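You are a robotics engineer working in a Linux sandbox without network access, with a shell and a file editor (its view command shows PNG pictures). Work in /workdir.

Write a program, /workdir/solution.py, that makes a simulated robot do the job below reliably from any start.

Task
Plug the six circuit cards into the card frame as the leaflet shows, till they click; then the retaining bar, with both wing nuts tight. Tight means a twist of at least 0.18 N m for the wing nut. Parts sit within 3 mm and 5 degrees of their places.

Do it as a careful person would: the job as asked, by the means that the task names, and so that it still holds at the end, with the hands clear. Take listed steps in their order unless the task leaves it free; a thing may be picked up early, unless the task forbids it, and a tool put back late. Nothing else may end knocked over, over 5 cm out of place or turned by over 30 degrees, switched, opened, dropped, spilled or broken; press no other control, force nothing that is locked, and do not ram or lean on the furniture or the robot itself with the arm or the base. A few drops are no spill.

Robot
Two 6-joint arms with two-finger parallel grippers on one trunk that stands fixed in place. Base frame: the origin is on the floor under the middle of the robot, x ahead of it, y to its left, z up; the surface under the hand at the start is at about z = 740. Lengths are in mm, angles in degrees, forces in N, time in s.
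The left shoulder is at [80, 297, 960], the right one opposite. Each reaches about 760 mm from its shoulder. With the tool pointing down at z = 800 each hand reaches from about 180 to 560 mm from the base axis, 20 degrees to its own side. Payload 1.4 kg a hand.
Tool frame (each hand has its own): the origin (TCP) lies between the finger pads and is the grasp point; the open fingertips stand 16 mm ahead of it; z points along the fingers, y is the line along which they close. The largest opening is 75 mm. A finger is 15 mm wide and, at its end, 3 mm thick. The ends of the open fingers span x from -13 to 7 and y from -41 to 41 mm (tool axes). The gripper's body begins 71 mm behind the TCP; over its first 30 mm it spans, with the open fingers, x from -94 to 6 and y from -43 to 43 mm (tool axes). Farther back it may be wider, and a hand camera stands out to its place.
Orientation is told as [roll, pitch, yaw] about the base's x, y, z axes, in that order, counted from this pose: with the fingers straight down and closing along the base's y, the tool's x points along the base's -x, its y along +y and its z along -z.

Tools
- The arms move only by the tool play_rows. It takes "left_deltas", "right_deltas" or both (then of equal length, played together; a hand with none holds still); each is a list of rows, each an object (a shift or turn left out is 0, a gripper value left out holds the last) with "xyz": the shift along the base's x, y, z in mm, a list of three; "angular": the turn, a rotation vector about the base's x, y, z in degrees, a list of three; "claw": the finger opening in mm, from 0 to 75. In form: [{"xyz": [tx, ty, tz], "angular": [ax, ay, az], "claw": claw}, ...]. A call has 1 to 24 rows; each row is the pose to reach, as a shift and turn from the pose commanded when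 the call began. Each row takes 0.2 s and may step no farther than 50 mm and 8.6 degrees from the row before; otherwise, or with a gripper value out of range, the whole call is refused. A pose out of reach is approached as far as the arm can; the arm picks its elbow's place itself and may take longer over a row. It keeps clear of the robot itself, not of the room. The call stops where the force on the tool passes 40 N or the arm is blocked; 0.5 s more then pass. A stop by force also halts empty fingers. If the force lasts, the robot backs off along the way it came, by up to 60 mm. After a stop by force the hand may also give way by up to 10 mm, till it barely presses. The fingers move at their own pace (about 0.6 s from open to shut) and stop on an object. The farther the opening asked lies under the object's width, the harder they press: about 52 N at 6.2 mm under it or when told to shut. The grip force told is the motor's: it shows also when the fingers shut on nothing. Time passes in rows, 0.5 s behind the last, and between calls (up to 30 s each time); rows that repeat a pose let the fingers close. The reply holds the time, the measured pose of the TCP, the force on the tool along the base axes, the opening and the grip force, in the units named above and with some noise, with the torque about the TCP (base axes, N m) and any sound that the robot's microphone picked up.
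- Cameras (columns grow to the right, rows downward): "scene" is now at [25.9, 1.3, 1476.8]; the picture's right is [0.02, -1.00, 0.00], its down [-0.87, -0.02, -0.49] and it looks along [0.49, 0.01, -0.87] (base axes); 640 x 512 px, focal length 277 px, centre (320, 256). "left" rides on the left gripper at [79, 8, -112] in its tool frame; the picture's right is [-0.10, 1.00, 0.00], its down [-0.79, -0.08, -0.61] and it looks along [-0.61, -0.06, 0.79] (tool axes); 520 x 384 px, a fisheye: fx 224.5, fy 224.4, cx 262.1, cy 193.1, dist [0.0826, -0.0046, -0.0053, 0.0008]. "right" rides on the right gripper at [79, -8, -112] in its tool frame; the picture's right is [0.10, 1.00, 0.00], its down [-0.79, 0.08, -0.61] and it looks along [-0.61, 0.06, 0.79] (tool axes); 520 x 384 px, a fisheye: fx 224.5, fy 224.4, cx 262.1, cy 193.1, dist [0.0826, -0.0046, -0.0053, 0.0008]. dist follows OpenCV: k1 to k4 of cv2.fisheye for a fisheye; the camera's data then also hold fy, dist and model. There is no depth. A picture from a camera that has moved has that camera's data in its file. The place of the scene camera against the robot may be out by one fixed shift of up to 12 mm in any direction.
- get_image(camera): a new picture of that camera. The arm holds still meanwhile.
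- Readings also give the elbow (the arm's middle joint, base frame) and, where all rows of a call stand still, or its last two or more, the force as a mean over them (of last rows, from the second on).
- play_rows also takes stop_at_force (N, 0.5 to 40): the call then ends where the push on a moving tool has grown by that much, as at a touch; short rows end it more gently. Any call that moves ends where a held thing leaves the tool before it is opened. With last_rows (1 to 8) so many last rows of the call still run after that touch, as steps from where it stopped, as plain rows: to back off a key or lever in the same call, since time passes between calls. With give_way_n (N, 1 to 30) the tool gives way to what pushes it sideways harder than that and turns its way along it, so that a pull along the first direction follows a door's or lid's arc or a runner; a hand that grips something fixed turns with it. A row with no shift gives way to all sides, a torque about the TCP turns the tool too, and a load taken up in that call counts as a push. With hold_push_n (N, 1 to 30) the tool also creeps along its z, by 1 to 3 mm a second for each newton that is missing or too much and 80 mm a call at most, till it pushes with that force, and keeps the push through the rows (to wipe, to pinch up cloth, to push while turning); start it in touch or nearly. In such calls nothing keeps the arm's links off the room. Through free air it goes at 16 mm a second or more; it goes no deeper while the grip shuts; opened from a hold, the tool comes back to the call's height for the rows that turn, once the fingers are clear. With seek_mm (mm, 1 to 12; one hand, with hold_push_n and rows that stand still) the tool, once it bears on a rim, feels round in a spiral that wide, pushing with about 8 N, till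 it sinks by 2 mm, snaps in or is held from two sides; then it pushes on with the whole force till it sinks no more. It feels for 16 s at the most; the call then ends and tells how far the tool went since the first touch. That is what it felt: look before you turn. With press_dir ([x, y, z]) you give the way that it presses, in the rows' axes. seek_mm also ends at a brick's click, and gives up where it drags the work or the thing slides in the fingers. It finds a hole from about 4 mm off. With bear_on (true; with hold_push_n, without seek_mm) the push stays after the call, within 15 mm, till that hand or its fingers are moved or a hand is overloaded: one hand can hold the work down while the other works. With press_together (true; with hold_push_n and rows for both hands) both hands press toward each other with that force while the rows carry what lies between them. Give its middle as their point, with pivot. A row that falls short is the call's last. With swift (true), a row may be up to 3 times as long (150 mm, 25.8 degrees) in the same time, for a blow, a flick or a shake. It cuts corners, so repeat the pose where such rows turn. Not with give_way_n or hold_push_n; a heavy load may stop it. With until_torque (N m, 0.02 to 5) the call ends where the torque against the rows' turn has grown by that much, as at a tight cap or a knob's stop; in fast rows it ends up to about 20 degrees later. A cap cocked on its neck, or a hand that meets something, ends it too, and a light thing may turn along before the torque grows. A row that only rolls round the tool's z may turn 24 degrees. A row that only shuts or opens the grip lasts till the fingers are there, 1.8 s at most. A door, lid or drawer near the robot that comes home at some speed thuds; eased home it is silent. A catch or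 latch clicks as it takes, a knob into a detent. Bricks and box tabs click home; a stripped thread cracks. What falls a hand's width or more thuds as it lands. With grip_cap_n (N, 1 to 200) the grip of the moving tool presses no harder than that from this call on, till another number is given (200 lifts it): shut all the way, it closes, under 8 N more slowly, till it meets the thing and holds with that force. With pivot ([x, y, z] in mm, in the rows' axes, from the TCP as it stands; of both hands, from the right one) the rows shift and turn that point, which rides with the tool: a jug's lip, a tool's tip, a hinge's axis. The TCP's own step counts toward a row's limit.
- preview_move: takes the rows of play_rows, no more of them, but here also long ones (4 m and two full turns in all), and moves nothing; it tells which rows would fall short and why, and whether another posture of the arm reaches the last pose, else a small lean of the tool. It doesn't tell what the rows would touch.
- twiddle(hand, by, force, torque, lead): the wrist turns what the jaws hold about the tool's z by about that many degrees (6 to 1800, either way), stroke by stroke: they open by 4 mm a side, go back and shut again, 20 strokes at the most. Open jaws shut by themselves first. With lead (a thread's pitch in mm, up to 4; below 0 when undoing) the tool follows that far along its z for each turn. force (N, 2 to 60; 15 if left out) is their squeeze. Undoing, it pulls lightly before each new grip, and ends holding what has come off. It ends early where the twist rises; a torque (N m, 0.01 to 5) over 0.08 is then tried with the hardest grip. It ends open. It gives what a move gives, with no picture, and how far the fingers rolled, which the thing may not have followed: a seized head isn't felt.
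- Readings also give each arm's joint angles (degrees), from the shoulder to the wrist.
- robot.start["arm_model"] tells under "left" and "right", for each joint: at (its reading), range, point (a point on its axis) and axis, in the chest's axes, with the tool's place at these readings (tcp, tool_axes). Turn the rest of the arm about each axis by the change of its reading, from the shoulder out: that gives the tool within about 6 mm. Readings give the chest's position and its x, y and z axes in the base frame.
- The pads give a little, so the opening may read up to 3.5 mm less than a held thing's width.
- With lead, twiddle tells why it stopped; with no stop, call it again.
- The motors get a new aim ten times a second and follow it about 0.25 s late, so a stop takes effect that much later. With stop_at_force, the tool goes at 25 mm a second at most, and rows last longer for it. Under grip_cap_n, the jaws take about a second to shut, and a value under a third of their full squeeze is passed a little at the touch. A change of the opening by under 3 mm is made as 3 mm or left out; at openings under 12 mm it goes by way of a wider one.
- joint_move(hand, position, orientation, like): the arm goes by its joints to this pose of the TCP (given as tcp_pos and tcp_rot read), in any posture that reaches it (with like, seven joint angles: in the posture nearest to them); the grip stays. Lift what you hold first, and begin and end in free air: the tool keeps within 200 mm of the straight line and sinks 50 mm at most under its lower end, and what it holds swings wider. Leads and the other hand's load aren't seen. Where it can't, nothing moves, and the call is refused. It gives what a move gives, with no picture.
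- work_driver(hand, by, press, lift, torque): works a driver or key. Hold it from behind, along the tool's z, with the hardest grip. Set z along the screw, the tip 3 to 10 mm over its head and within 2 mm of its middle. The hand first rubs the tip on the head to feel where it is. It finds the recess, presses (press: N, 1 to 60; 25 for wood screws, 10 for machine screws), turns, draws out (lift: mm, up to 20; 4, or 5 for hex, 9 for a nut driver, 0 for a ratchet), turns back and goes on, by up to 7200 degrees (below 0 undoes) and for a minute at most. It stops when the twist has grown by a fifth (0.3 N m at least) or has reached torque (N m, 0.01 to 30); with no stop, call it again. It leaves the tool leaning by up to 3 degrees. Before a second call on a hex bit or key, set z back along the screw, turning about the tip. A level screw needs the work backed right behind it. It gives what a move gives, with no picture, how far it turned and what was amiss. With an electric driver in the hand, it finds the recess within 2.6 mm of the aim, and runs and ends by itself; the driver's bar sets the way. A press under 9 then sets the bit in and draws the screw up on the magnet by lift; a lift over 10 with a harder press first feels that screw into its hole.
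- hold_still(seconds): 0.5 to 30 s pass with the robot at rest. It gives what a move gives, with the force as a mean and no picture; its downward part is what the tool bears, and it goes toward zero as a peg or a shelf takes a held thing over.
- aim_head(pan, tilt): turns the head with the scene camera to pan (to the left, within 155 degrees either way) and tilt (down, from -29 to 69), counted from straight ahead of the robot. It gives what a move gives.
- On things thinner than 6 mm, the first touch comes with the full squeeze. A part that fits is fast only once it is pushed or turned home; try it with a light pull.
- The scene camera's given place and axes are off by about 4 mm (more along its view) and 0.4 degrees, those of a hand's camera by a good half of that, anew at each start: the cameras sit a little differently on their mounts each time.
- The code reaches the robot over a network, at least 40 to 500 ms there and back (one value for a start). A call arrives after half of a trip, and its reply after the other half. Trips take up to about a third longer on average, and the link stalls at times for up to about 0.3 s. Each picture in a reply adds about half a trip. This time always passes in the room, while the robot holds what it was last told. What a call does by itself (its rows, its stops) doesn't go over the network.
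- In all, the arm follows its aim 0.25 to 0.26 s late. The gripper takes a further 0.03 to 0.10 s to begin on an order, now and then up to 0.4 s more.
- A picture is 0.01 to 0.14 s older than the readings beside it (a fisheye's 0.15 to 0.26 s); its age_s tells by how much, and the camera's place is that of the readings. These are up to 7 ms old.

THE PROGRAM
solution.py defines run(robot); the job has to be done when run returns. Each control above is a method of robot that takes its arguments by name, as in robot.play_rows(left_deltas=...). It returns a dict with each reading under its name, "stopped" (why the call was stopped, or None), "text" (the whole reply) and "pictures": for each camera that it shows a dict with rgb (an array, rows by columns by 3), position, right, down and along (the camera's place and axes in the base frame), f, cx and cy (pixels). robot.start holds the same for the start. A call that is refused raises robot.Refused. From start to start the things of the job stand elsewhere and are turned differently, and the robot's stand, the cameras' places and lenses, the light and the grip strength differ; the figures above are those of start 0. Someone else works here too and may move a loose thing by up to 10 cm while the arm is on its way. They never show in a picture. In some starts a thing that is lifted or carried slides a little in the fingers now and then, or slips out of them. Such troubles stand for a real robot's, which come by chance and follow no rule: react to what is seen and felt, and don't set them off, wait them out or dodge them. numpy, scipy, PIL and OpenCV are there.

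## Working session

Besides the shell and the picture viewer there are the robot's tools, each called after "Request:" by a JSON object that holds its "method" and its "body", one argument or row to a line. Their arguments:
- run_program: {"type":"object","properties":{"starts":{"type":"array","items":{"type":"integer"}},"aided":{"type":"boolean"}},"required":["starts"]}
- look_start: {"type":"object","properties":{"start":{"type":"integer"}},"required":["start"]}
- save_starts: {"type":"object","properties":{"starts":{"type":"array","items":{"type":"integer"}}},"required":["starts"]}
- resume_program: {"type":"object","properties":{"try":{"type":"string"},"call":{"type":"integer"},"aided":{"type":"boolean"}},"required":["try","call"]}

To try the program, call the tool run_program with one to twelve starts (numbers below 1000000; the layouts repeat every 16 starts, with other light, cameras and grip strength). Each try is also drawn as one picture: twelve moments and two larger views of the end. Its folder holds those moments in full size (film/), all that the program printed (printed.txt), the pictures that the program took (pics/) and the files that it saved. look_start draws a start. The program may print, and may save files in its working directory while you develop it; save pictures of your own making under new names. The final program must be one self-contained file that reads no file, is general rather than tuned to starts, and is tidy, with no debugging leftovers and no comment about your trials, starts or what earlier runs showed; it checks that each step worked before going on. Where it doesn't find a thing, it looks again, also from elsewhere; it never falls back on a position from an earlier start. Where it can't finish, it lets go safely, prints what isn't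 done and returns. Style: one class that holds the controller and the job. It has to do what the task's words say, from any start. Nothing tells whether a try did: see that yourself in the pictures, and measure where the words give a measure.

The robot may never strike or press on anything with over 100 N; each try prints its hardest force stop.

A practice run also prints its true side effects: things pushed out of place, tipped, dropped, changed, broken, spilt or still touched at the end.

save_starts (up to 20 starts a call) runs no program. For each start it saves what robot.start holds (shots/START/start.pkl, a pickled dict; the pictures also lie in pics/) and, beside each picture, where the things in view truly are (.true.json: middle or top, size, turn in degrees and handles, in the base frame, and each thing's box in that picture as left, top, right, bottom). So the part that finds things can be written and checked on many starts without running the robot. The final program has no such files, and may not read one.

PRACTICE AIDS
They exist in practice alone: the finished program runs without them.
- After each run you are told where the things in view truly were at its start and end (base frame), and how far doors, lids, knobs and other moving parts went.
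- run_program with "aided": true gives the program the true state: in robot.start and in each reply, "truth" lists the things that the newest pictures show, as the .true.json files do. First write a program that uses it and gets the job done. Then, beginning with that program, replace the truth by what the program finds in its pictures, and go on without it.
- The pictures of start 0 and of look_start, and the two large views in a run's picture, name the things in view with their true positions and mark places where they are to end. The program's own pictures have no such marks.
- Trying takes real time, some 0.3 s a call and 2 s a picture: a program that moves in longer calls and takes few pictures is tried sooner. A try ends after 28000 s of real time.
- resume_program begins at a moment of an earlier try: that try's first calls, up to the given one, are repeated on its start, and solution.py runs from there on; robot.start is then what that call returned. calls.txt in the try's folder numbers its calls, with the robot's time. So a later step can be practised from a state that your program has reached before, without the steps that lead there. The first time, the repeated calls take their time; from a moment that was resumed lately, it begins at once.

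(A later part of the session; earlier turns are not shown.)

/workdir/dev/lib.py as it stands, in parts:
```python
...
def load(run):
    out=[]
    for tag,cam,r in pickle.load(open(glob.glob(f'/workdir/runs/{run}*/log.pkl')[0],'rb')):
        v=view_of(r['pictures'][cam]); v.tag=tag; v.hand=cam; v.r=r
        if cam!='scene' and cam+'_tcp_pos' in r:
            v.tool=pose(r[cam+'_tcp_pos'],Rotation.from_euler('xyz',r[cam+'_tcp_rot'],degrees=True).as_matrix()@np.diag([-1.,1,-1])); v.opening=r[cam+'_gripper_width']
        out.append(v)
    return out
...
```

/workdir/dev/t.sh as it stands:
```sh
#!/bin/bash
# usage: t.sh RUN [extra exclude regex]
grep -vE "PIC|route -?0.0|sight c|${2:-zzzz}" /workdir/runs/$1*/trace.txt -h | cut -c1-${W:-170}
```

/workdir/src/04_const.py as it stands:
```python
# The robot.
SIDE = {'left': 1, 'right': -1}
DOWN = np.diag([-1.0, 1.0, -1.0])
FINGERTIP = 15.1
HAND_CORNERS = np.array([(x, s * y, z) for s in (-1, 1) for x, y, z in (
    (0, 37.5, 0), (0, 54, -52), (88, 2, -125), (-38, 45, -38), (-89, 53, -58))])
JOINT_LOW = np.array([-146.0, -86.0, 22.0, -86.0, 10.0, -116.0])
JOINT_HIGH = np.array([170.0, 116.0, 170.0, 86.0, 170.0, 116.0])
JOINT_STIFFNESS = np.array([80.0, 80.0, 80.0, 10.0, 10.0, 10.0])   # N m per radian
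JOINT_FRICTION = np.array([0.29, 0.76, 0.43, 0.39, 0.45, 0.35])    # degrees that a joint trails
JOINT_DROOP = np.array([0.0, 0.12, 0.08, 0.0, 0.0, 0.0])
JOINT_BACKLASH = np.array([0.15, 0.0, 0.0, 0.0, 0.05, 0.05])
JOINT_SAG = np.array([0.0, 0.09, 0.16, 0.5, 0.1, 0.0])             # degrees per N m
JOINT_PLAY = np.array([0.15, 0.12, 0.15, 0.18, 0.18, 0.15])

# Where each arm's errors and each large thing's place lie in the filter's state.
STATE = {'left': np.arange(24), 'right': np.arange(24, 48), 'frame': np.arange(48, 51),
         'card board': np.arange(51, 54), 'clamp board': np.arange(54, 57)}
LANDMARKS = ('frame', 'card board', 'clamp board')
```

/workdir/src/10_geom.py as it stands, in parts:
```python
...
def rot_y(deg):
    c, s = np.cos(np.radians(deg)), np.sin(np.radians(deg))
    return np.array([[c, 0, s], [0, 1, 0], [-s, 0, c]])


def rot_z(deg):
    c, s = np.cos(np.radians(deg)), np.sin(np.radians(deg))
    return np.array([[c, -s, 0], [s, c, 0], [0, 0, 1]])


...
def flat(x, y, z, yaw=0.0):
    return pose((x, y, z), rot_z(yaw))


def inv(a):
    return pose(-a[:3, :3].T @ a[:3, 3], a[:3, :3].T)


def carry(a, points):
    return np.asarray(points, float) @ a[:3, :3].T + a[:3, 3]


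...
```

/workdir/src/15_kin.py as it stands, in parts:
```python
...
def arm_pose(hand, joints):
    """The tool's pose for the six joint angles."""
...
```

Request:
{"method": "run_program", "body": {
  "starts": [48,50],
  "aided": true
}}

```text
start 48: the program ran to its end; ended at 420 s after 203 calls; force stops 0; side effects: cf red is still touched; picture: runs/030_start48/film.png
truly, at the start (base frame, mm): card frame middle [412.0, 32.0, 804.0], turned -55.0 degrees; retaining bar middle [398.0, -212.0, 765.0], turned -4.0 degrees; yellow circuit card middle [421.0, 290.0, 789.0], turned -88.0 degrees; blue circuit card middle [303.0, 237.0, 789.0], turned -88.0 degrees; red circuit card middle [422.0, 246.0, 789.0], turned 92.0 degrees; white circuit card middle [300.0, 337.0, 789.0], turned -88.0 degrees; green circuit card middle [420.0, 340.0, 789.0], turned -88.0 degrees; black circuit card middle [301.0, 287.0, 789.0], turned -88.0 degrees; wing nut middle [309.0, -161.0, 756.0], turned 174.0 degrees; wing nut middle [502.0, -302.0, 756.0], turned -125.0 degrees; slotted board middle [391.0, 292.0, 753.0], turned -88.0 degrees; clamp board middle [395.0, -247.0, 751.0], turned -94.0 degrees
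truly, at the end (base frame, mm): card frame middle [412.0, 32.0, 804.0], turned -55.0 degrees; retaining bar middle [412.0, 33.0, 853.0], turned -55.0 degrees; yellow circuit card middle [362.0, 105.0, 810.0], turned -55.0 degrees; blue circuit card middle [382.0, 76.0, 810.0], turned -55.0 degrees; red circuit card middle [403.0, 46.0, 809.0], turned -55.0 degrees; white circuit card middle [423.0, 17.0, 810.0], turned -55.0 degrees; green circuit card middle [444.0, -13.0, 809.0], turned -55.0 degrees; black circuit card middle [465.0, -42.0, 809.0], turned -55.0 degrees; wing nut middle [309.0, -161.0, 756.0], turned 174.0 degrees; wing nut middle [502.0, -302.0, 756.0], turned -125.0 degrees; clamp board middle [395.0, -247.0, 751.0], turned -94.0 degrees; putty tin middle [470.0, -475.0, 757.0], turned -100.0 degrees; slotted board middle [391.0, 292.0, 753.0], turned -88.0 degrees; record brush middle [565.0, -475.0, 759.0], turned -8.0 degrees
Traceback (most recent call last):
  File "solution.py", line 1821, in persist
    if step(name):
       ~~~~^^^^^^
  File "solution.py", line 1801, in fasten
    self.move_nut(name, *move)
    ~~~~~~~~~~~~~^^^^^^^^^^^^^
  File "solution.py", line 1672, in move_nut
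    self.take(hand, name, grip, NUT_OPENING, 25)
    ~~~~~~~~~^^^^^^^^^^^^^^^^^^^^^^^^^^^^^^^^^^^
  File "solution.py", line 1403, in take
    raise LookupError(f'the {name} is not between the fingers')
LookupError: the first wing nut is not between the fingers

During handling of the above exception, another exception occurred:

Traceback (most recent call last):
  File "solution.py", line 1890, in run
    main(job)
    ~~~~^^^^^
  File "solution.py", line 1896, in main
    j.work(); print('ALL DONE')
    ~~~~~~^^
  File "solution.py", line 1836, in work
    self.persist(*steps[0])
    ~~~~~~~~~~~~^^^^^^^^^^^
  File "solution.py", line 1825, in persist
    self.recover(name)
    ~~~~~~~~~~~~^^^^^^
  File "solution.py", line 1816, in recover
    raise RuntimeError('no recovery yet')
RuntimeError: no recovery yet

start 50: the program ran to its end; ended at 631 s after 322 calls; force stops 0; side effects: none; picture: runs/030_start50/film.png
truly, at the start (base frame, mm): card frame middle [442.0, 34.0, 804.0], turned -131.0 degrees; retaining bar middle [478.0, -201.0, 765.0], turned -5.0 degrees; yellow circuit card middle [521.0, 275.0, 789.0], turned -91.0 degrees; blue circuit card middle [400.0, 228.0, 789.0], turned -91.0 degrees; red circuit card middle [520.0, 230.0, 789.0], turned 89.0 degrees; white circuit card middle [402.0, 328.0, 789.0], turned -91.0 degrees; green circuit card middle [522.0, 325.0, 789.0], turned -91.0 degrees; black circuit card middle [401.0, 278.0, 789.0], turned -91.0 degrees; wing nut middle [517.0, -159.0, 756.0], turned -137.0 degrees; wing nut middle [334.0, -308.0, 756.0], turned -123.0 degrees; clamp board middle [476.0, -235.0, 751.0], turned -95.0 degrees; slotted board middle [491.0, 278.0, 753.0], turned -91.0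 degrees
truly, at the end (base frame, mm): card frame middle [441.0, 34.0, 804.0], turned -131.0 degrees; retaining bar middle [443.0, 33.0, 853.0], turned 49.0 degrees; yellow circuit card middle [500.0, 100.0, 809.0], turned -131.0 degrees; blue circuit card middle [477.0, 73.0, 810.0], turned -131.0 degrees; red circuit card middle [453.0, 46.0, 809.0], turned -131.0 degrees; white circuit card middle [429.0, 19.0, 811.0], turned -131.0 degrees; green circuit card middle [405.0, -8.0, 811.0], turned -131.0 degrees; black circuit card middle [381.0, -36.0, 810.0], turned -131.0 degrees; wing nut middle [338.0, 128.0, 746.0], turned 177.0 degrees; wing nut middle [334.0, -308.0, 756.0], turned -123.0 degrees; slotted board middle [491.0, 278.0, 753.0], turned -91.0 degrees; clamp board middle [476.0, -235.0, 751.0], turned -95.0 degrees; control unit leaflet middle [809.0, 65.0, 873.0], turned -78.0 degrees
Traceback (most recent call last):
  File "solution.py", line 1821, in persist
    if step(name):
       ~~~~^^^^^^
  File "solution.py", line 1801, in fasten
    self.move_nut(name, *move)
    ~~~~~~~~~~~~~^^^^^^^^^^^^^
  File "solution.py", line 1681, in move_nut
    self.steer(name, lambda: place(4), [(0, 0, 0)], (5, 1.5), 12, None)
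    ~~~~~~~~~~^^^^^^^^^^^^^^^^^^^^^^^^^^^^^^^^^^^^^^^^^^^^^^^^^^^^^^^^^
  File "solution.py", line 1428, in steer
    self.travel(hand, raised(wanted(), height + 5))
    ~~~~~~~~~~~^^^^^^^^^^^^^^^^^^^^^^^^^^^^^^^^^^^^
  File "solution.py", line 1180, in travel
    self.follow(hand, path[1:-1] + ease)
    ~~~~~~~~~~~^^^^^^^^^^^^^^^^^^^^^^^^^
  File "solution.py", line 1079, in follow
    return self.play(hand, aims + aims[-1:], **options)
           ~~~~~~~~~^^^^^^^^^^^^^^^^^^^^^^^^^^^^^^^^^^^
  File "solution.py", line 1065, in play
    raise LookupError(f'the {name} has slipped')
LookupError: the first wing nut has slipped

During handling of the above exception, another exception occurred:

Traceback (most recent call last):
  File "solution.py", line 1890, in run
    main(job)
    ~~~~^^^^^
  File "solution.py", line 1896, in main
    j.work(); print('ALL DONE')
    ~~~~~~^^
  File "solution.py", line 1836, in work
    self.persist(*steps[0])
    ~~~~~~~~~~~~^^^^^^^^^^^
  File "solution.py", line 1825, in persist
    self.recover(name)
    ~~~~~~~~~~~~^^^^^^
  File "solution.py", line 1816, in recover
    raise RuntimeError('no recovery yet')
RuntimeError: no recovery yet
```

```bash
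cd /workdir; grep -hE "pushed| end |SAVE|holes|END" runs/030_start48/trace.txt | cut -c1-130;  W=170 dev/t.sh 030_start48 | sed -n '/SAVE before first/,$p' | grep -v "^ " | head -50
```

```text
11 28s SAVE before yellow 11 wall 25 cpu 3
27 60s pushed True [0.4, -1.3, 21.2]
29 62s end [ 0.73 -0.17 -0.24 -0.03 -0.22 0.11]
31 65s SAVE before blue 31 wall 67 cpu 4
49 102s pushed True [-0.8, 0.3, 20.7]
51 103s end [ 0.3 -0.07 -0.12 -0.15 0.16 0.01]
53 107s SAVE before red 53 wall 112 cpu 5
70 144s pushed True [0.4, -0.7, 20.8]
72 146s end [ 0.69 -0.31 -0.49 -0.31 0.08 0.12]
74 149s SAVE before white 74 wall 160 cpu 7
91 185s pushed True [1.7, -0.4, 22.9]
93 187s end [ 1. 0.17 -0.36 0.26 -0.2 0.08]
95 190s SAVE before green 95 wall 204 cpu 8
113 228s pushed True [-0.6, 0.9, 20.7]
115 230s end [ 0.65 0.01 -0.28 0.19 0. 0.09]
117 234s SAVE before black 117 wall 254 cpu 9
134 271s pushed True [0.6, -0.6, 20.7]
136 273s end [ 0.9 0.05 0.18 0.1 -0.17 0.27]
138 276s SAVE before bar 138 wall 308 cpu 10
162 323s holes [[-118.66 -0.07 -8.88] [ 117.34 0.12 -8.83]]
164 326s end [[ 0.13 -0.18 -0.77] [ 0.13 0.2 0.34]]
166 330s SAVE before first wing nut 166 wall 367 cpu 12
203 420s END wall 480 cpu 24
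166 330s SAVE before first wing nut 166 wall 367 cpu 12
166 330s plan namespace(cost=2.5, room=np.float64(24.58535331444729), hand='left', lean=0, first=np.float64(59.02164569105881), sweep=180)
168 335s sight frame q0.66 n1314 [ 0.91 -1.06 1.47 0.52 -0.09 -0.11] 2.82
168 335s places [(0.57, array([ 315., -160.])), (0.27, array([ 188., -221.])), (0.2, array([ 406., -291.])), (0.19, array([ 427., -291.]))]
170 339s sight frame q0.63 n1670 [ 0.92 0.07 0.77 0.16 -0.03 0.03] 2.31
170 339s places [(0.62, array([ 313., -160.])), (0.46, array([ 507., -307.])), (0.17, array([ 476., -449.])), (0.15, array([ 487., -235.]))]
172 344s sight frame q0.65 n761 [-0.67 0.65 -0.55 -0.71 0.31 -0.09] 6.10
172 344s places [(0.58, array([ 509., -306.])), (0.25, array([715., -72.])), (0.19, array([ 636., -157.])), (0.18, array([ 492., -250.]))]
175 350s sight frame q0.61 n1494 [-0.24 0.2 -0.69 -0.22 -0.13 -0.14] 1.95
175 350s places [(0.65, array([ 315., -163.]))]
177 354s sight frame q0.59 n342 [ 0.98 -4.61 -1.97 -0.47 -0.9 0.67] 32.32
177 354s places [(0.57, array([ 315., -159.])), (0.15, array([ 307., -207.]))]
177 354s study first wing nut 0.5819387 q0.76 n291 91.01 [-71.2 -92.61 17.11]
178 357s route -0.34 0 16
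180 362s sight frame q0.00 n0 [0. 0. 0. 0. 0. 0.] 0.00
180 362s places [(0.46, array([ 508., -305.])), (0.13, array([ 524., -350.])), (0.12, array([ 543., -348.])), (0.11, array([ 553., -270.]))]
182 367s sight frame q0.67 n1416 [ 0.7 0.21 -0.12 -0.51 0.08 -0.02] 3.36
182 367s places [(0.44, array([ 509., -302.])), (0.12, array([ 554., -327.])), (0.12, array([ 478., -346.])), (0.11, array([ 540., -345.]))]
182 367s study second wing nut 0.5276298 q0.75 n324 89.88 [ 52.1 118.3 16.17]
185 376s sight frame q0.57 n432 [-0.76 0.94 1.62 0.07 0.29 0.09] 7.46
185 376s refit first wing nut q0.85 n113 [-0.32 0.02 -0.07 0.11 0.84 -0.02]
186 379s TEXT the right forearm leant on something, up to 17 N
186 379s miss [[-9.95 0.81 25.16]] [-1.54 2.45 0.17 -5.58 0.16 0.09]
187 382s TEXT the right forearm leant on something, up to 21 N
187 382s miss [[-9.49 0.74 23.57]] [-1.49 2.45 -0.07 -5. 0.05 -0.2 ]
188 386s TEXT the right forearm leant on something, up to 25 N
188 386s miss [[-8.98 0.35 22.57]] [-1.41 2.42 -0.21 -4.72 0.05 0.29]
189 389s TEXT the right forearm leant on something, up to 28 N
190 389s sight frame q0.56 n477 [ 0.52 0.68 0.23 0.05 0.1 -0.16] 1.50
190 389s refit first wing nut q0.80 n115 [-0.01 0.05 0.07 0.39 -0.06 0.01]
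190 389s miss [[-10.43 -0.41 25.34]] [-1.37 2.26 0.04 -5.22 -0.08 0. ]
191 392s TEXT the right forearm leant on something, up to 31 N
191 392s TEXT hardest press of base, trunk or arm so far: 31 N
191 392s miss [[-11.15 -1.02 27.83]] [-1.53 2.28 0.4 -6.57 -0.03 -0.31]
192 395s TEXT the right forearm leant on something, up to 31 N
192 395s TEXT hardest press of base, trunk or arm so far: 31 N
192 395s miss [[-11.32 -3.13 26.73]] [-1.2 2.13 0.25 -6.52 0.13 0. ]
193 398s TEXT the right forearm leant on something, up to 30 N
193 398s TEXT hardest press of base, trunk or arm so far: 31 N
193 398s miss [[-10.5 -4.13 25.64]] [-1.01 2.15 0.01 -6.08 -0.01 0. ]
194 402s TEXT the right forearm leant on something, up to 30 N
194 402s TEXT hardest press of base, trunk or arm so far: 31 N
195 402s sight frame q0.55 n431 [0.02 0.24 0.04 0.17 0.05 0.13] 0.41
195 402s refit first wing nut q0.80 n114 [ 0.13 0.01 -0.01 0.24 -0.09 0.01]
195 402s miss [[-11.02 -5.35 25.39]] [-0.87 2.2 -0.31 -5.81 -0.03 0.27]
196 405s TEXT the right forearm leant on something, up to 31 N
196 405s TEXT hardest press of base, trunk or arm so far: 31 N
196 405s miss [[-11.14 -5.89 26.1 ]] [-0.89 2.35 -0.44 -5.96 -0.04 0.13]
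197 408s TEXT the right forearm leant on something, up to 30 N
197 408s TEXT hardest press of base, trunk or arm so far: 31 N
```

```bash
cd /workdir; grep -hE "pushed| end |SAVE|holes|END|TEXT" runs/030_start50/trace.txt | cut -c1-130;  W=170 dev/t.sh 030_start50 "sight|places" | sed -n '/SAVE before first/,$p' | grep -v "^ " | head -50
```

```text
11 27s SAVE before yellow 11 wall 23 cpu 3
32 71s TEXT heard: snap
32 71s pushed True [-0.6, 1.0, 18.8]
34 73s end [-1.7 0.11 -0.61 -0.17 0.91 -0.02]
36 76s SAVE before blue 36 wall 71 cpu 5
54 115s TEXT heard: snap
54 115s pushed True [-2.0, 1.7, 19.7]
56 117s end [ 0.29 -0.08 -0.49 0.04 -0.16 -0.11]
58 120s SAVE before red 58 wall 115 cpu 6
75 162s TEXT heard: snap
75 162s pushed True [-0.6, -0.2, 20.4]
77 163s end [ 0.32 -0.17 -0.58 0.07 -0.09 -0.04]
79 167s SAVE before white 79 wall 163 cpu 8
94 198s TEXT heard: snap
94 198s pushed True [-1.5, 0.9, 20.3]
96 199s end [ 0.86 -0.07 -0.26 0.07 -0.35 -0.09]
98 203s SAVE before green 98 wall 204 cpu 9
114 239s TEXT heard: snap
114 239s pushed True [-2.6, 2.0, 19.7]
116 241s end [-0.68 0.47 -0.92 0.25 0.7 0.08]
118 245s SAVE before black 118 wall 247 cpu 10
136 282s TEXT heard: snap
136 282s pushed True [-0.6, 1.8, 20.7]
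138 283s end [-0.39 0.01 -0.49 -0.15 0.23 -0.1 ]
140 287s SAVE before bar 140 wall 301 cpu 12
160 323s holes [[-118.23 -0.03 -5.8 ] [ 117.77 0.04 -6.91]]
162 326s end [[ 1.28 -0.26 0. ] [ 1.28 0.18 0.49]]
164 329s SAVE before first wing nut 164 wall 347 cpu 14
322 631s TEXT stopped in row 14 (right hand): the held thing left the tool; the commanded pose is now the measured one
322 631s END wall 660 cpu 47
164 329s SAVE before first wing nut 164 wall 347 cpu 14
164 329s plan namespace(cost=5.275, room=np.float64(17.57413695587806), hand='left', lean=15, first=np.float64(19.554884762672724), sweep=90)
175 351s study first wing nut 0.50021225 q0.70 n320 91.43 [-73. 41.73 16.73]
180 363s study second wing nut 0.54148257 q0.73 n314 90.59 [ 88.63 -127.37 17.09]
183 371s refit first wing nut q0.63 n174 [ 0.43 -0.07 -0.35 -0.16 -2.36 -0.27]
184 374s miss [[-0.94 -0.74 -1.57]] [ 0.1 0.29 -0.96 0.73 0.12 -0.03]
185 374s refit first wing nut q0.55 n173 [ 0.65 -0.21 0.22 -0.72 -2.23 -0.13]
185 374s miss [[-0.79 -0.84 -1.93]] [ 0.1 0.29 -0.96 0.73 0.12 -0.03]
185 374s at [-0.08 -1.14 1.92 0.13 -0.57 -2.1 ]
186 375s width 30.70
188 378s TRUTH wing nut (515.0, -161.0, 780.0, -137.0, 90)
188 378s refit first wing nut q0.66 n162 [ 0.1 -0.81 -0.62 -0.62 0.22 0.28]
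188 378s in hand [-0.73 -0.1 0.67 0.29 0.62 -0.22]
190 380s TRUTH wing nut (530.0, -190.0, 775.0, -164.0, 90)
190 380s TRUTH wing nut (334.0, -308.0, 756.0, -123.0, 90)
190 380s refit first wing nut q0.63 n161 [ 0. -0.13 0.02 0.01 0.05 0.06]
191 384s miss [[0.54 0.03 2.33]] [ 0.01 0.41 -0.24 0.12 -0. -0.16]
192 387s miss [[-1.63 0.06 -0.58]] [ 0.04 0.04 -0.24 -0.03 0.23 0.28]
193 387s TRUTH wing nut (529.0, -190.0, 761.0, -164.0, 90)
193 387s refit first wing nut q0.57 n161 [-0.08 -0.04 -0.1 -0. 0.03 0.04]
193 387s refit first wing nut q0.59 n161 [-0.6 -2.55 -1.94 -0.49 0.85 0.66]
193 387s miss [[-1.41 0. -0.15]] [ 0.04 0.04 -0.24 -0.03 0.23 0.28]
194 389s lowered [ 1.42 -0.09 0.2 0.22 0.07 0.37] [-1.9, -0.3, 1.0]
199 396s TRUTH wing nut (529.0, -190.0, 756.0, -164.0, 90)
199 396s TRUTH wing nut (334.0, -308.0, 756.0, -123.0, 90)
201 400s study first wing nut 0.42412755 q0.75 n303 98.60 [-40.53 52.38 18.03]
201 400s plan namespace(cost=5.275, room=np.float64(17.633650374831504), hand='left', lean=15, first=np.float64(19.719473589476756), sweep=90)
202 404s route -0.26 0 9
204 407s refit first wing nut q0.69 n142 [-0.48 -0.08 -0.09 -0.52 0.11 0.35]
205 410s miss [[-0.8 -0.06 0.97]] [-0.13 0.11 -0.03 -0.25 -0.29 0.15]
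206 410s refit first wing nut q0.67 n142 [ 0.04 -0.14 -0.08 -0.84 -0.42 0.26]
206 410s miss [[-0.33 -0.76 1.3 ]] [-0.13 0.11 -0.03 -0.25 -0.29 0.15]
206 410s at [ 0.4 0.56 -1.31 0.07 1.17 -0.64]
207 412s width 30.70
209 414s TRUTH wing nut (528.0, -190.0, 779.0, -164.0, 90)
209 414s refit first wing nut q0.57 n143 [ 0.11 -0.67 0.17 -1.39 0.12 -0.18]
209 414s refit first wing nut q0.58 n142 [ 0.17 -2.32 1.31 -3.78 0.1 -0.27]
209 414s in hand [ 0.17 0.17 0.4 0.16 -1.39 -0.14]
212 422s TRUTH wing nut (532.0, -190.0, 781.0, 12.0, 80)
212 422s TRUTH wing nut (334.0, -308.0, 756.0, -123.0, 90)
212 422s refit first wing nut q0.61 n139 [-0.17 -0.12 -0.01 -0.14 -0.01 -0.04]
213 426s miss [[-0.83 0.98 0.51]] [-0.05 0.01 0.08 -0.17 0.21 0.21]
214 426s TRUTH wing nut (529.0, -189.0, 761.0, 13.0, 81)
214 426s refit first wing nut q0.59 n140 [-0.15 -0.08 0.02 -0.12 -0.02 -0.04]
214 426s refit first wing nut q0.60 n139 [-0.01 -2.05 1.38 -3.43 -0.1 -0.27]
214 426s miss [[-1.05 0.84 0.33]] [-0.05 0.01 0.08 -0.17 0.21 0.21]
215 428s lowered [ 0.84 1.06 -1.21 0.03 -0.08 0.32] [-0.3, -1.0, 3.1]
220 435s TRUTH wing nut (531.0, -189.0, 756.0, 13.0, 90)
220 435s TRUTH wing nut (334.0, -308.0, 756.0, -123.0, 90)
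222 439s study first wing nut 0.5004748 q0.69 n331 90.98 [-59.56 48.38 16.41]
```

```bash
cd /workdir; W=170 dev/t.sh 030_start50 "sight|places|334.0|miss|plan" | sed -n '/^222 439s study/,$p' | grep -v "^ " | grep -E "study|TRUTH|width|TEXT|in hand|STOP| at " | head -60; W=170 dev/t.sh 030_start50 | grep -E "^3(1[5-9]|2)"
```

```text
222 439s study first wing nut 0.5004748 q0.69 n331 90.98 [-59.56 48.38 16.41]
228 453s at [-1.19 -0.2 -0.64 -0.3 -0.18 -0.05]
229 454s width 30.70
231 457s TRUTH wing nut (528.0, -189.0, 779.0, 13.0, 90)
231 457s in hand [-0.59 -0.05 0.45 0.2 0.62 0.03]
233 458s TRUTH wing nut (531.0, -189.0, 777.0, 13.0, 90)
236 465s TRUTH wing nut (530.0, -188.0, 761.0, 13.0, 90)
242 474s TRUTH wing nut (530.0, -188.0, 756.0, 13.0, 90)
244 478s study first wing nut 0.47735664 q0.69 n318 90.60 [-60.57 47.41 16.41]
251 495s at [ 0.14 -0.72 0.63 -0.05 -0.03 -0.17]
252 497s width 30.70
254 499s TRUTH wing nut (527.0, -188.0, 779.0, 12.0, 90)
254 499s in hand [-0.18 0.03 0.8 0.22 0.12 -0.04]
256 501s TRUTH wing nut (531.0, -190.0, 781.0, 13.0, 89)
261 514s TRUTH wing nut (531.0, -189.0, 763.0, 14.0, 89)
267 522s TRUTH wing nut (530.0, -189.0, 756.0, 13.0, 90)
269 527s study first wing nut 0.4852065 q0.70 n318 90.85 [-60.07 47.16 16.22]
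275 541s at [ 0.4 0.52 -1.47 -0.2 -0.27 1.19]
276 542s width 30.70
278 544s TRUTH wing nut (529.0, -189.0, 779.0, 14.0, 90)
278 544s in hand [ 0. -0.25 0.45 -0.25 0.47 0.35]
282 550s TRUTH wing nut (529.0, -189.0, 760.0, 14.0, 90)
288 558s TRUTH wing nut (528.0, -189.0, 756.0, 14.0, 90)
290 563s study first wing nut 0.4594098 q0.72 n316 90.35 [-59.43 45.63 16.6 ]
295 576s at [-0.49 -0.9 2.03 0.01 -0.29 0.37]
296 577s width 30.70
298 580s TRUTH wing nut (526.0, -189.0, 780.0, 14.0, 90)
298 580s in hand [-0.61 -0.1 0.6 0.08 0.78 -0.17]
300 582s TRUTH wing nut (529.0, -189.0, 780.0, 13.0, 90)
302 585s TRUTH wing nut (529.0, -188.0, 760.0, 13.0, 90)
308 594s TRUTH wing nut (527.0, -188.0, 756.0, 13.0, 90)
310 598s study first wing nut 0.4539983 q0.72 n318 90.74 [-60.31 44.34 16.49]
317 616s at [ 0.88 0.78 -1.26 -0.2 -0.11 -0.18]
318 618s width 30.70
320 620s TRUTH wing nut (524.0, -187.0, 776.0, 14.0, 90)
320 620s in hand [ 0.24 0.03 0.32 0.02 -0.09 -0.03]
322 631s STOPPED stopped in row 14 (right hand): the held thing left the tool; the commanded pose is now the measured one
322 631s TEXT stopped in row 14 (right hand): the held thing left the tool; the commanded pose is now the measured one
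32 71s TEXT heard: snap
32 71s pushed True [-0.6, 1.0, 18.8]
315 613s miss [[2.73 0.86 1.92]] [-0.06 0.41 -0.3 0.81 0.15 -0.08]
316 616s miss [[1.08 0.54 1.83]] [-0.04 0.12 0.2 -0.04 0.08 -0.02]
317 616s sight frame q0.58 n23 [-0.06 -1.17 0. -0.1 0.04 0.1 ] 0.22
317 616s refit first wing nut q0.84 n91 [ 0.22 -0.04 0.04 0.03 0. -0.04]
317 616s miss [[0.76 0.31 1.52]] [-0.04 0.12 0.2 -0.04 0.08 -0.02]
317 616s at [ 0.88 0.78 -1.26 -0.2 -0.11 -0.18]
318 618s width 30.70
320 620s sight frame q0.72 n54 [ 0.64 -2.1 -0.66 -0.3 0.19 0.49] 0.60
320 620s TRUTH wing nut (524.0, -187.0, 776.0, 14.0, 90)
320 620s TRUTH wing nut (334.0, -308.0, 756.0, -123.0, 90)
320 620s refit first wing nut q0.84 n91 [ 0.02 -0.19 -0.35 -0.09 0.04 0. ]
320 620s in hand [ 0.24 0.03 0.32 0.02 -0.09 -0.03]
320 620s route -26.49 59 39
322 631s STOPPED stopped in row 14 (right hand): the held thing left the tool; the commanded pose is now the measured one
322 631s TEXT stopped in row 14 (right hand): the held thing left the tool; the commanded pose is now the measured one
322 631s cut
322 631s LOST LookupError('the first wing nut has slipped')
322 631s END wall 660 cpu 47
```

View /workdir/runs/030_start48/film.png

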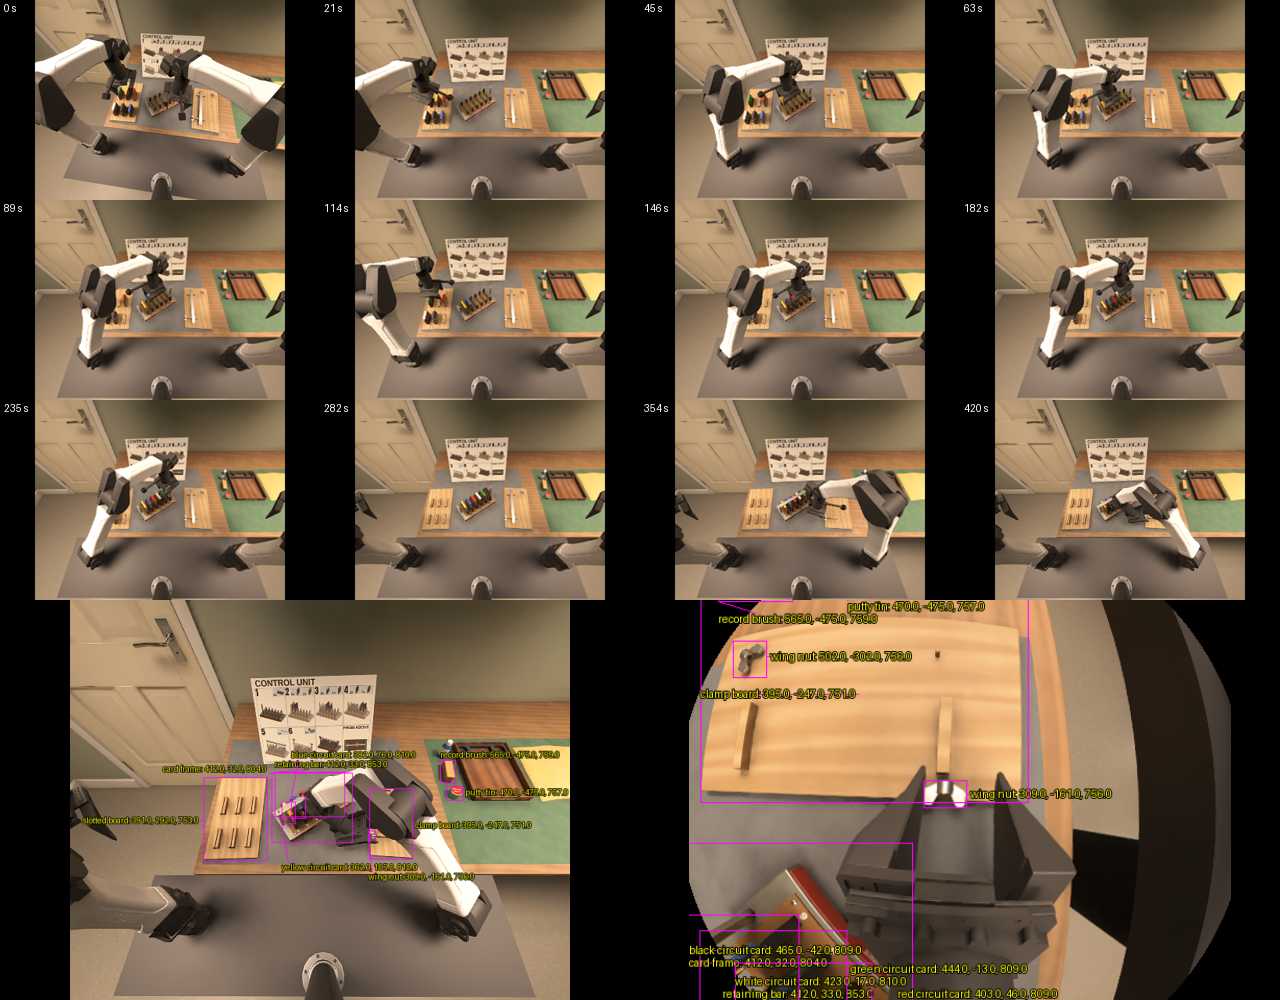

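```bash
cd /workdir; cat dev/rp.py | head -30; cat > dev/w1.py <<'EOF'
import pickle,sys,numpy as np
exec(''.join(open('/workdir/src/'+f).read() for f in ['00_head.py','04_const.py','05_const.py','10_geom.py','15_kin.py','20_vision.py','30_models.py','35_room.py']))
np.set_printoptions(precision=1,suppress=True,linewidth=200)
S=pickle.load(open('/workdir/runs/030_start48/snaps.pkl','rb'))
for s in S[-4:]:
    a=s['arms']['right']; j=a['joints']+s['state'][24:30]; t=arm_pose('right',j)
    fx,fy,fyaw=s['state'][48:51]; F=flat(fx,fy,740,fyaw)
    sw=carry(t,(-44,0,-166.3)); R=rot_z(j[0])@rot_y(j[1]+j[2]+j[3]-180)
    print(s['n'],j,'swing in frame',carry(inv(F),sw),'axis x',F[:3,:3].T@R[:,0],'z',F[:3,:3].T@R[:,2])
EOF
python3 dev/w1.py; ls runs/030_start48/film; python3 - <<'EOF'
import cv2,glob
fs=sorted(glob.glob('/workdir/runs/030_start48/film/*'))
ims=[cv2.imread(fs[k]) for k in (2,6,8,10)]
import numpy as np
print(ims[0].shape)
cr=[cv2.resize(im[60:300,130:450],None,fx=2.2,fy=2.2,interpolation=cv2.INTER_CUBIC) for im in ims]
cv2.imwrite('/workdir/tmp/b.png',np.vstack([np.hstack(cr[:2]),np.hstack(cr[2:])]))
EOF
```

```text
"""Replay helper: rebuild job state and view for each look of a run."""
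exec(open('/workdir/dev/lib.py').read())
import os, copy
_src=''.join(open(f).read() for f in sorted(glob.glob('/workdir/src/[5-8]*.py')))
exec(_src)
def pics_of(run):
    d=glob.glob(f'/workdir/runs/{run}*')[0]
    ns=[int(l.split()[0]) for l in open(d+'/trace.txt') if ' PIC ' in l]
    fs=[f for f in sorted(glob.glob(d+'/pics/*.png')) if not os.path.basename(f).startswith('000')]
    return d,dict(zip(ns,fs[-len(ns):]))
def picture(f):
    j=json.load(open(f[:-4]+'.json')); j['rgb']=cv2.imread(f)[...,::-1]; return j
def replay(run,n):
    d,P=pics_of(run)
    s=[s for s in pickle.load(open(d+'/snaps.pkl','rb')) if s['n']==n][-1]
    j=CardFrameJob.__new__(CardFrameJob); j.random=np.random.default_rng(0)
    j.state,j.doubt,j.walls=s['state'],s['doubt'],s['walls']; j.arms={h:Bag(**a) for h,a in s['arms'].items()}
    j.bodies={'frame':frame_solids(),'card board':card_board_solids(),'clamp board':clamp_board_solids()}
    j.parts={k:Bag(**p,solids=bar_solids() if k=='bar' else nut_solids() if 'nut' in k else card_solids(k if p['plain'] else 'unknown')) for k,p in s['parts'].items()}
    v=view_of(picture(P[n])); v.hand=h=s['hand']; v.sighted=set()
    j.screen(v)
    return j,v
def zoom(v,crop,sc,g=0.8):
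    im=(255*(np.clip(v.raw,0,255)/255.)**g).astype(np.uint8)[...,::-1]
    im=cv2.resize(im[crop[1]:crop[3],crop[0]:crop[2]],None,fx=sc,fy=sc,interpolation=cv2.INTER_CUBIC)
    return im[::-1,::-1].copy()
185 [ 46.   51.1  90.4  68.3 110.  -32. ] swing in frame [  -8.  -102.2  167.2] axis x [-0.2  0.9 -0.5] z [-0.1  0.5  0.9]
190 [ 47.6  52.2  90.5  68.7 110.9 -32.9] swing in frame [ -17.7 -106.2  160. ] axis x [-0.2  0.8 -0.5] z [-0.1  0.5  0.9]
195 [ 46.8  52.8  90.2  69.5 110.8 -33. ] swing in frame [ -12.7 -105.7  157.5] axis x [-0.2  0.8 -0.5] z [-0.1  0.5  0.8]
200 [ 46.7  53.1  89.7  70.5 110.7 -32.6] swing in frame [ -11.9 -104.8  157.9] axis x [-0.2  0.8 -0.5] z [-0.1  0.5  0.8]
00_0s.png
01_21s.png
02_45s.png
03_63s.png
04_89s.png
05_114s.png
06_146s.png
07_182s.png
08_235s.png
09_282s.png
10_354s.png
11_420s.png
(400, 640, 3)
```

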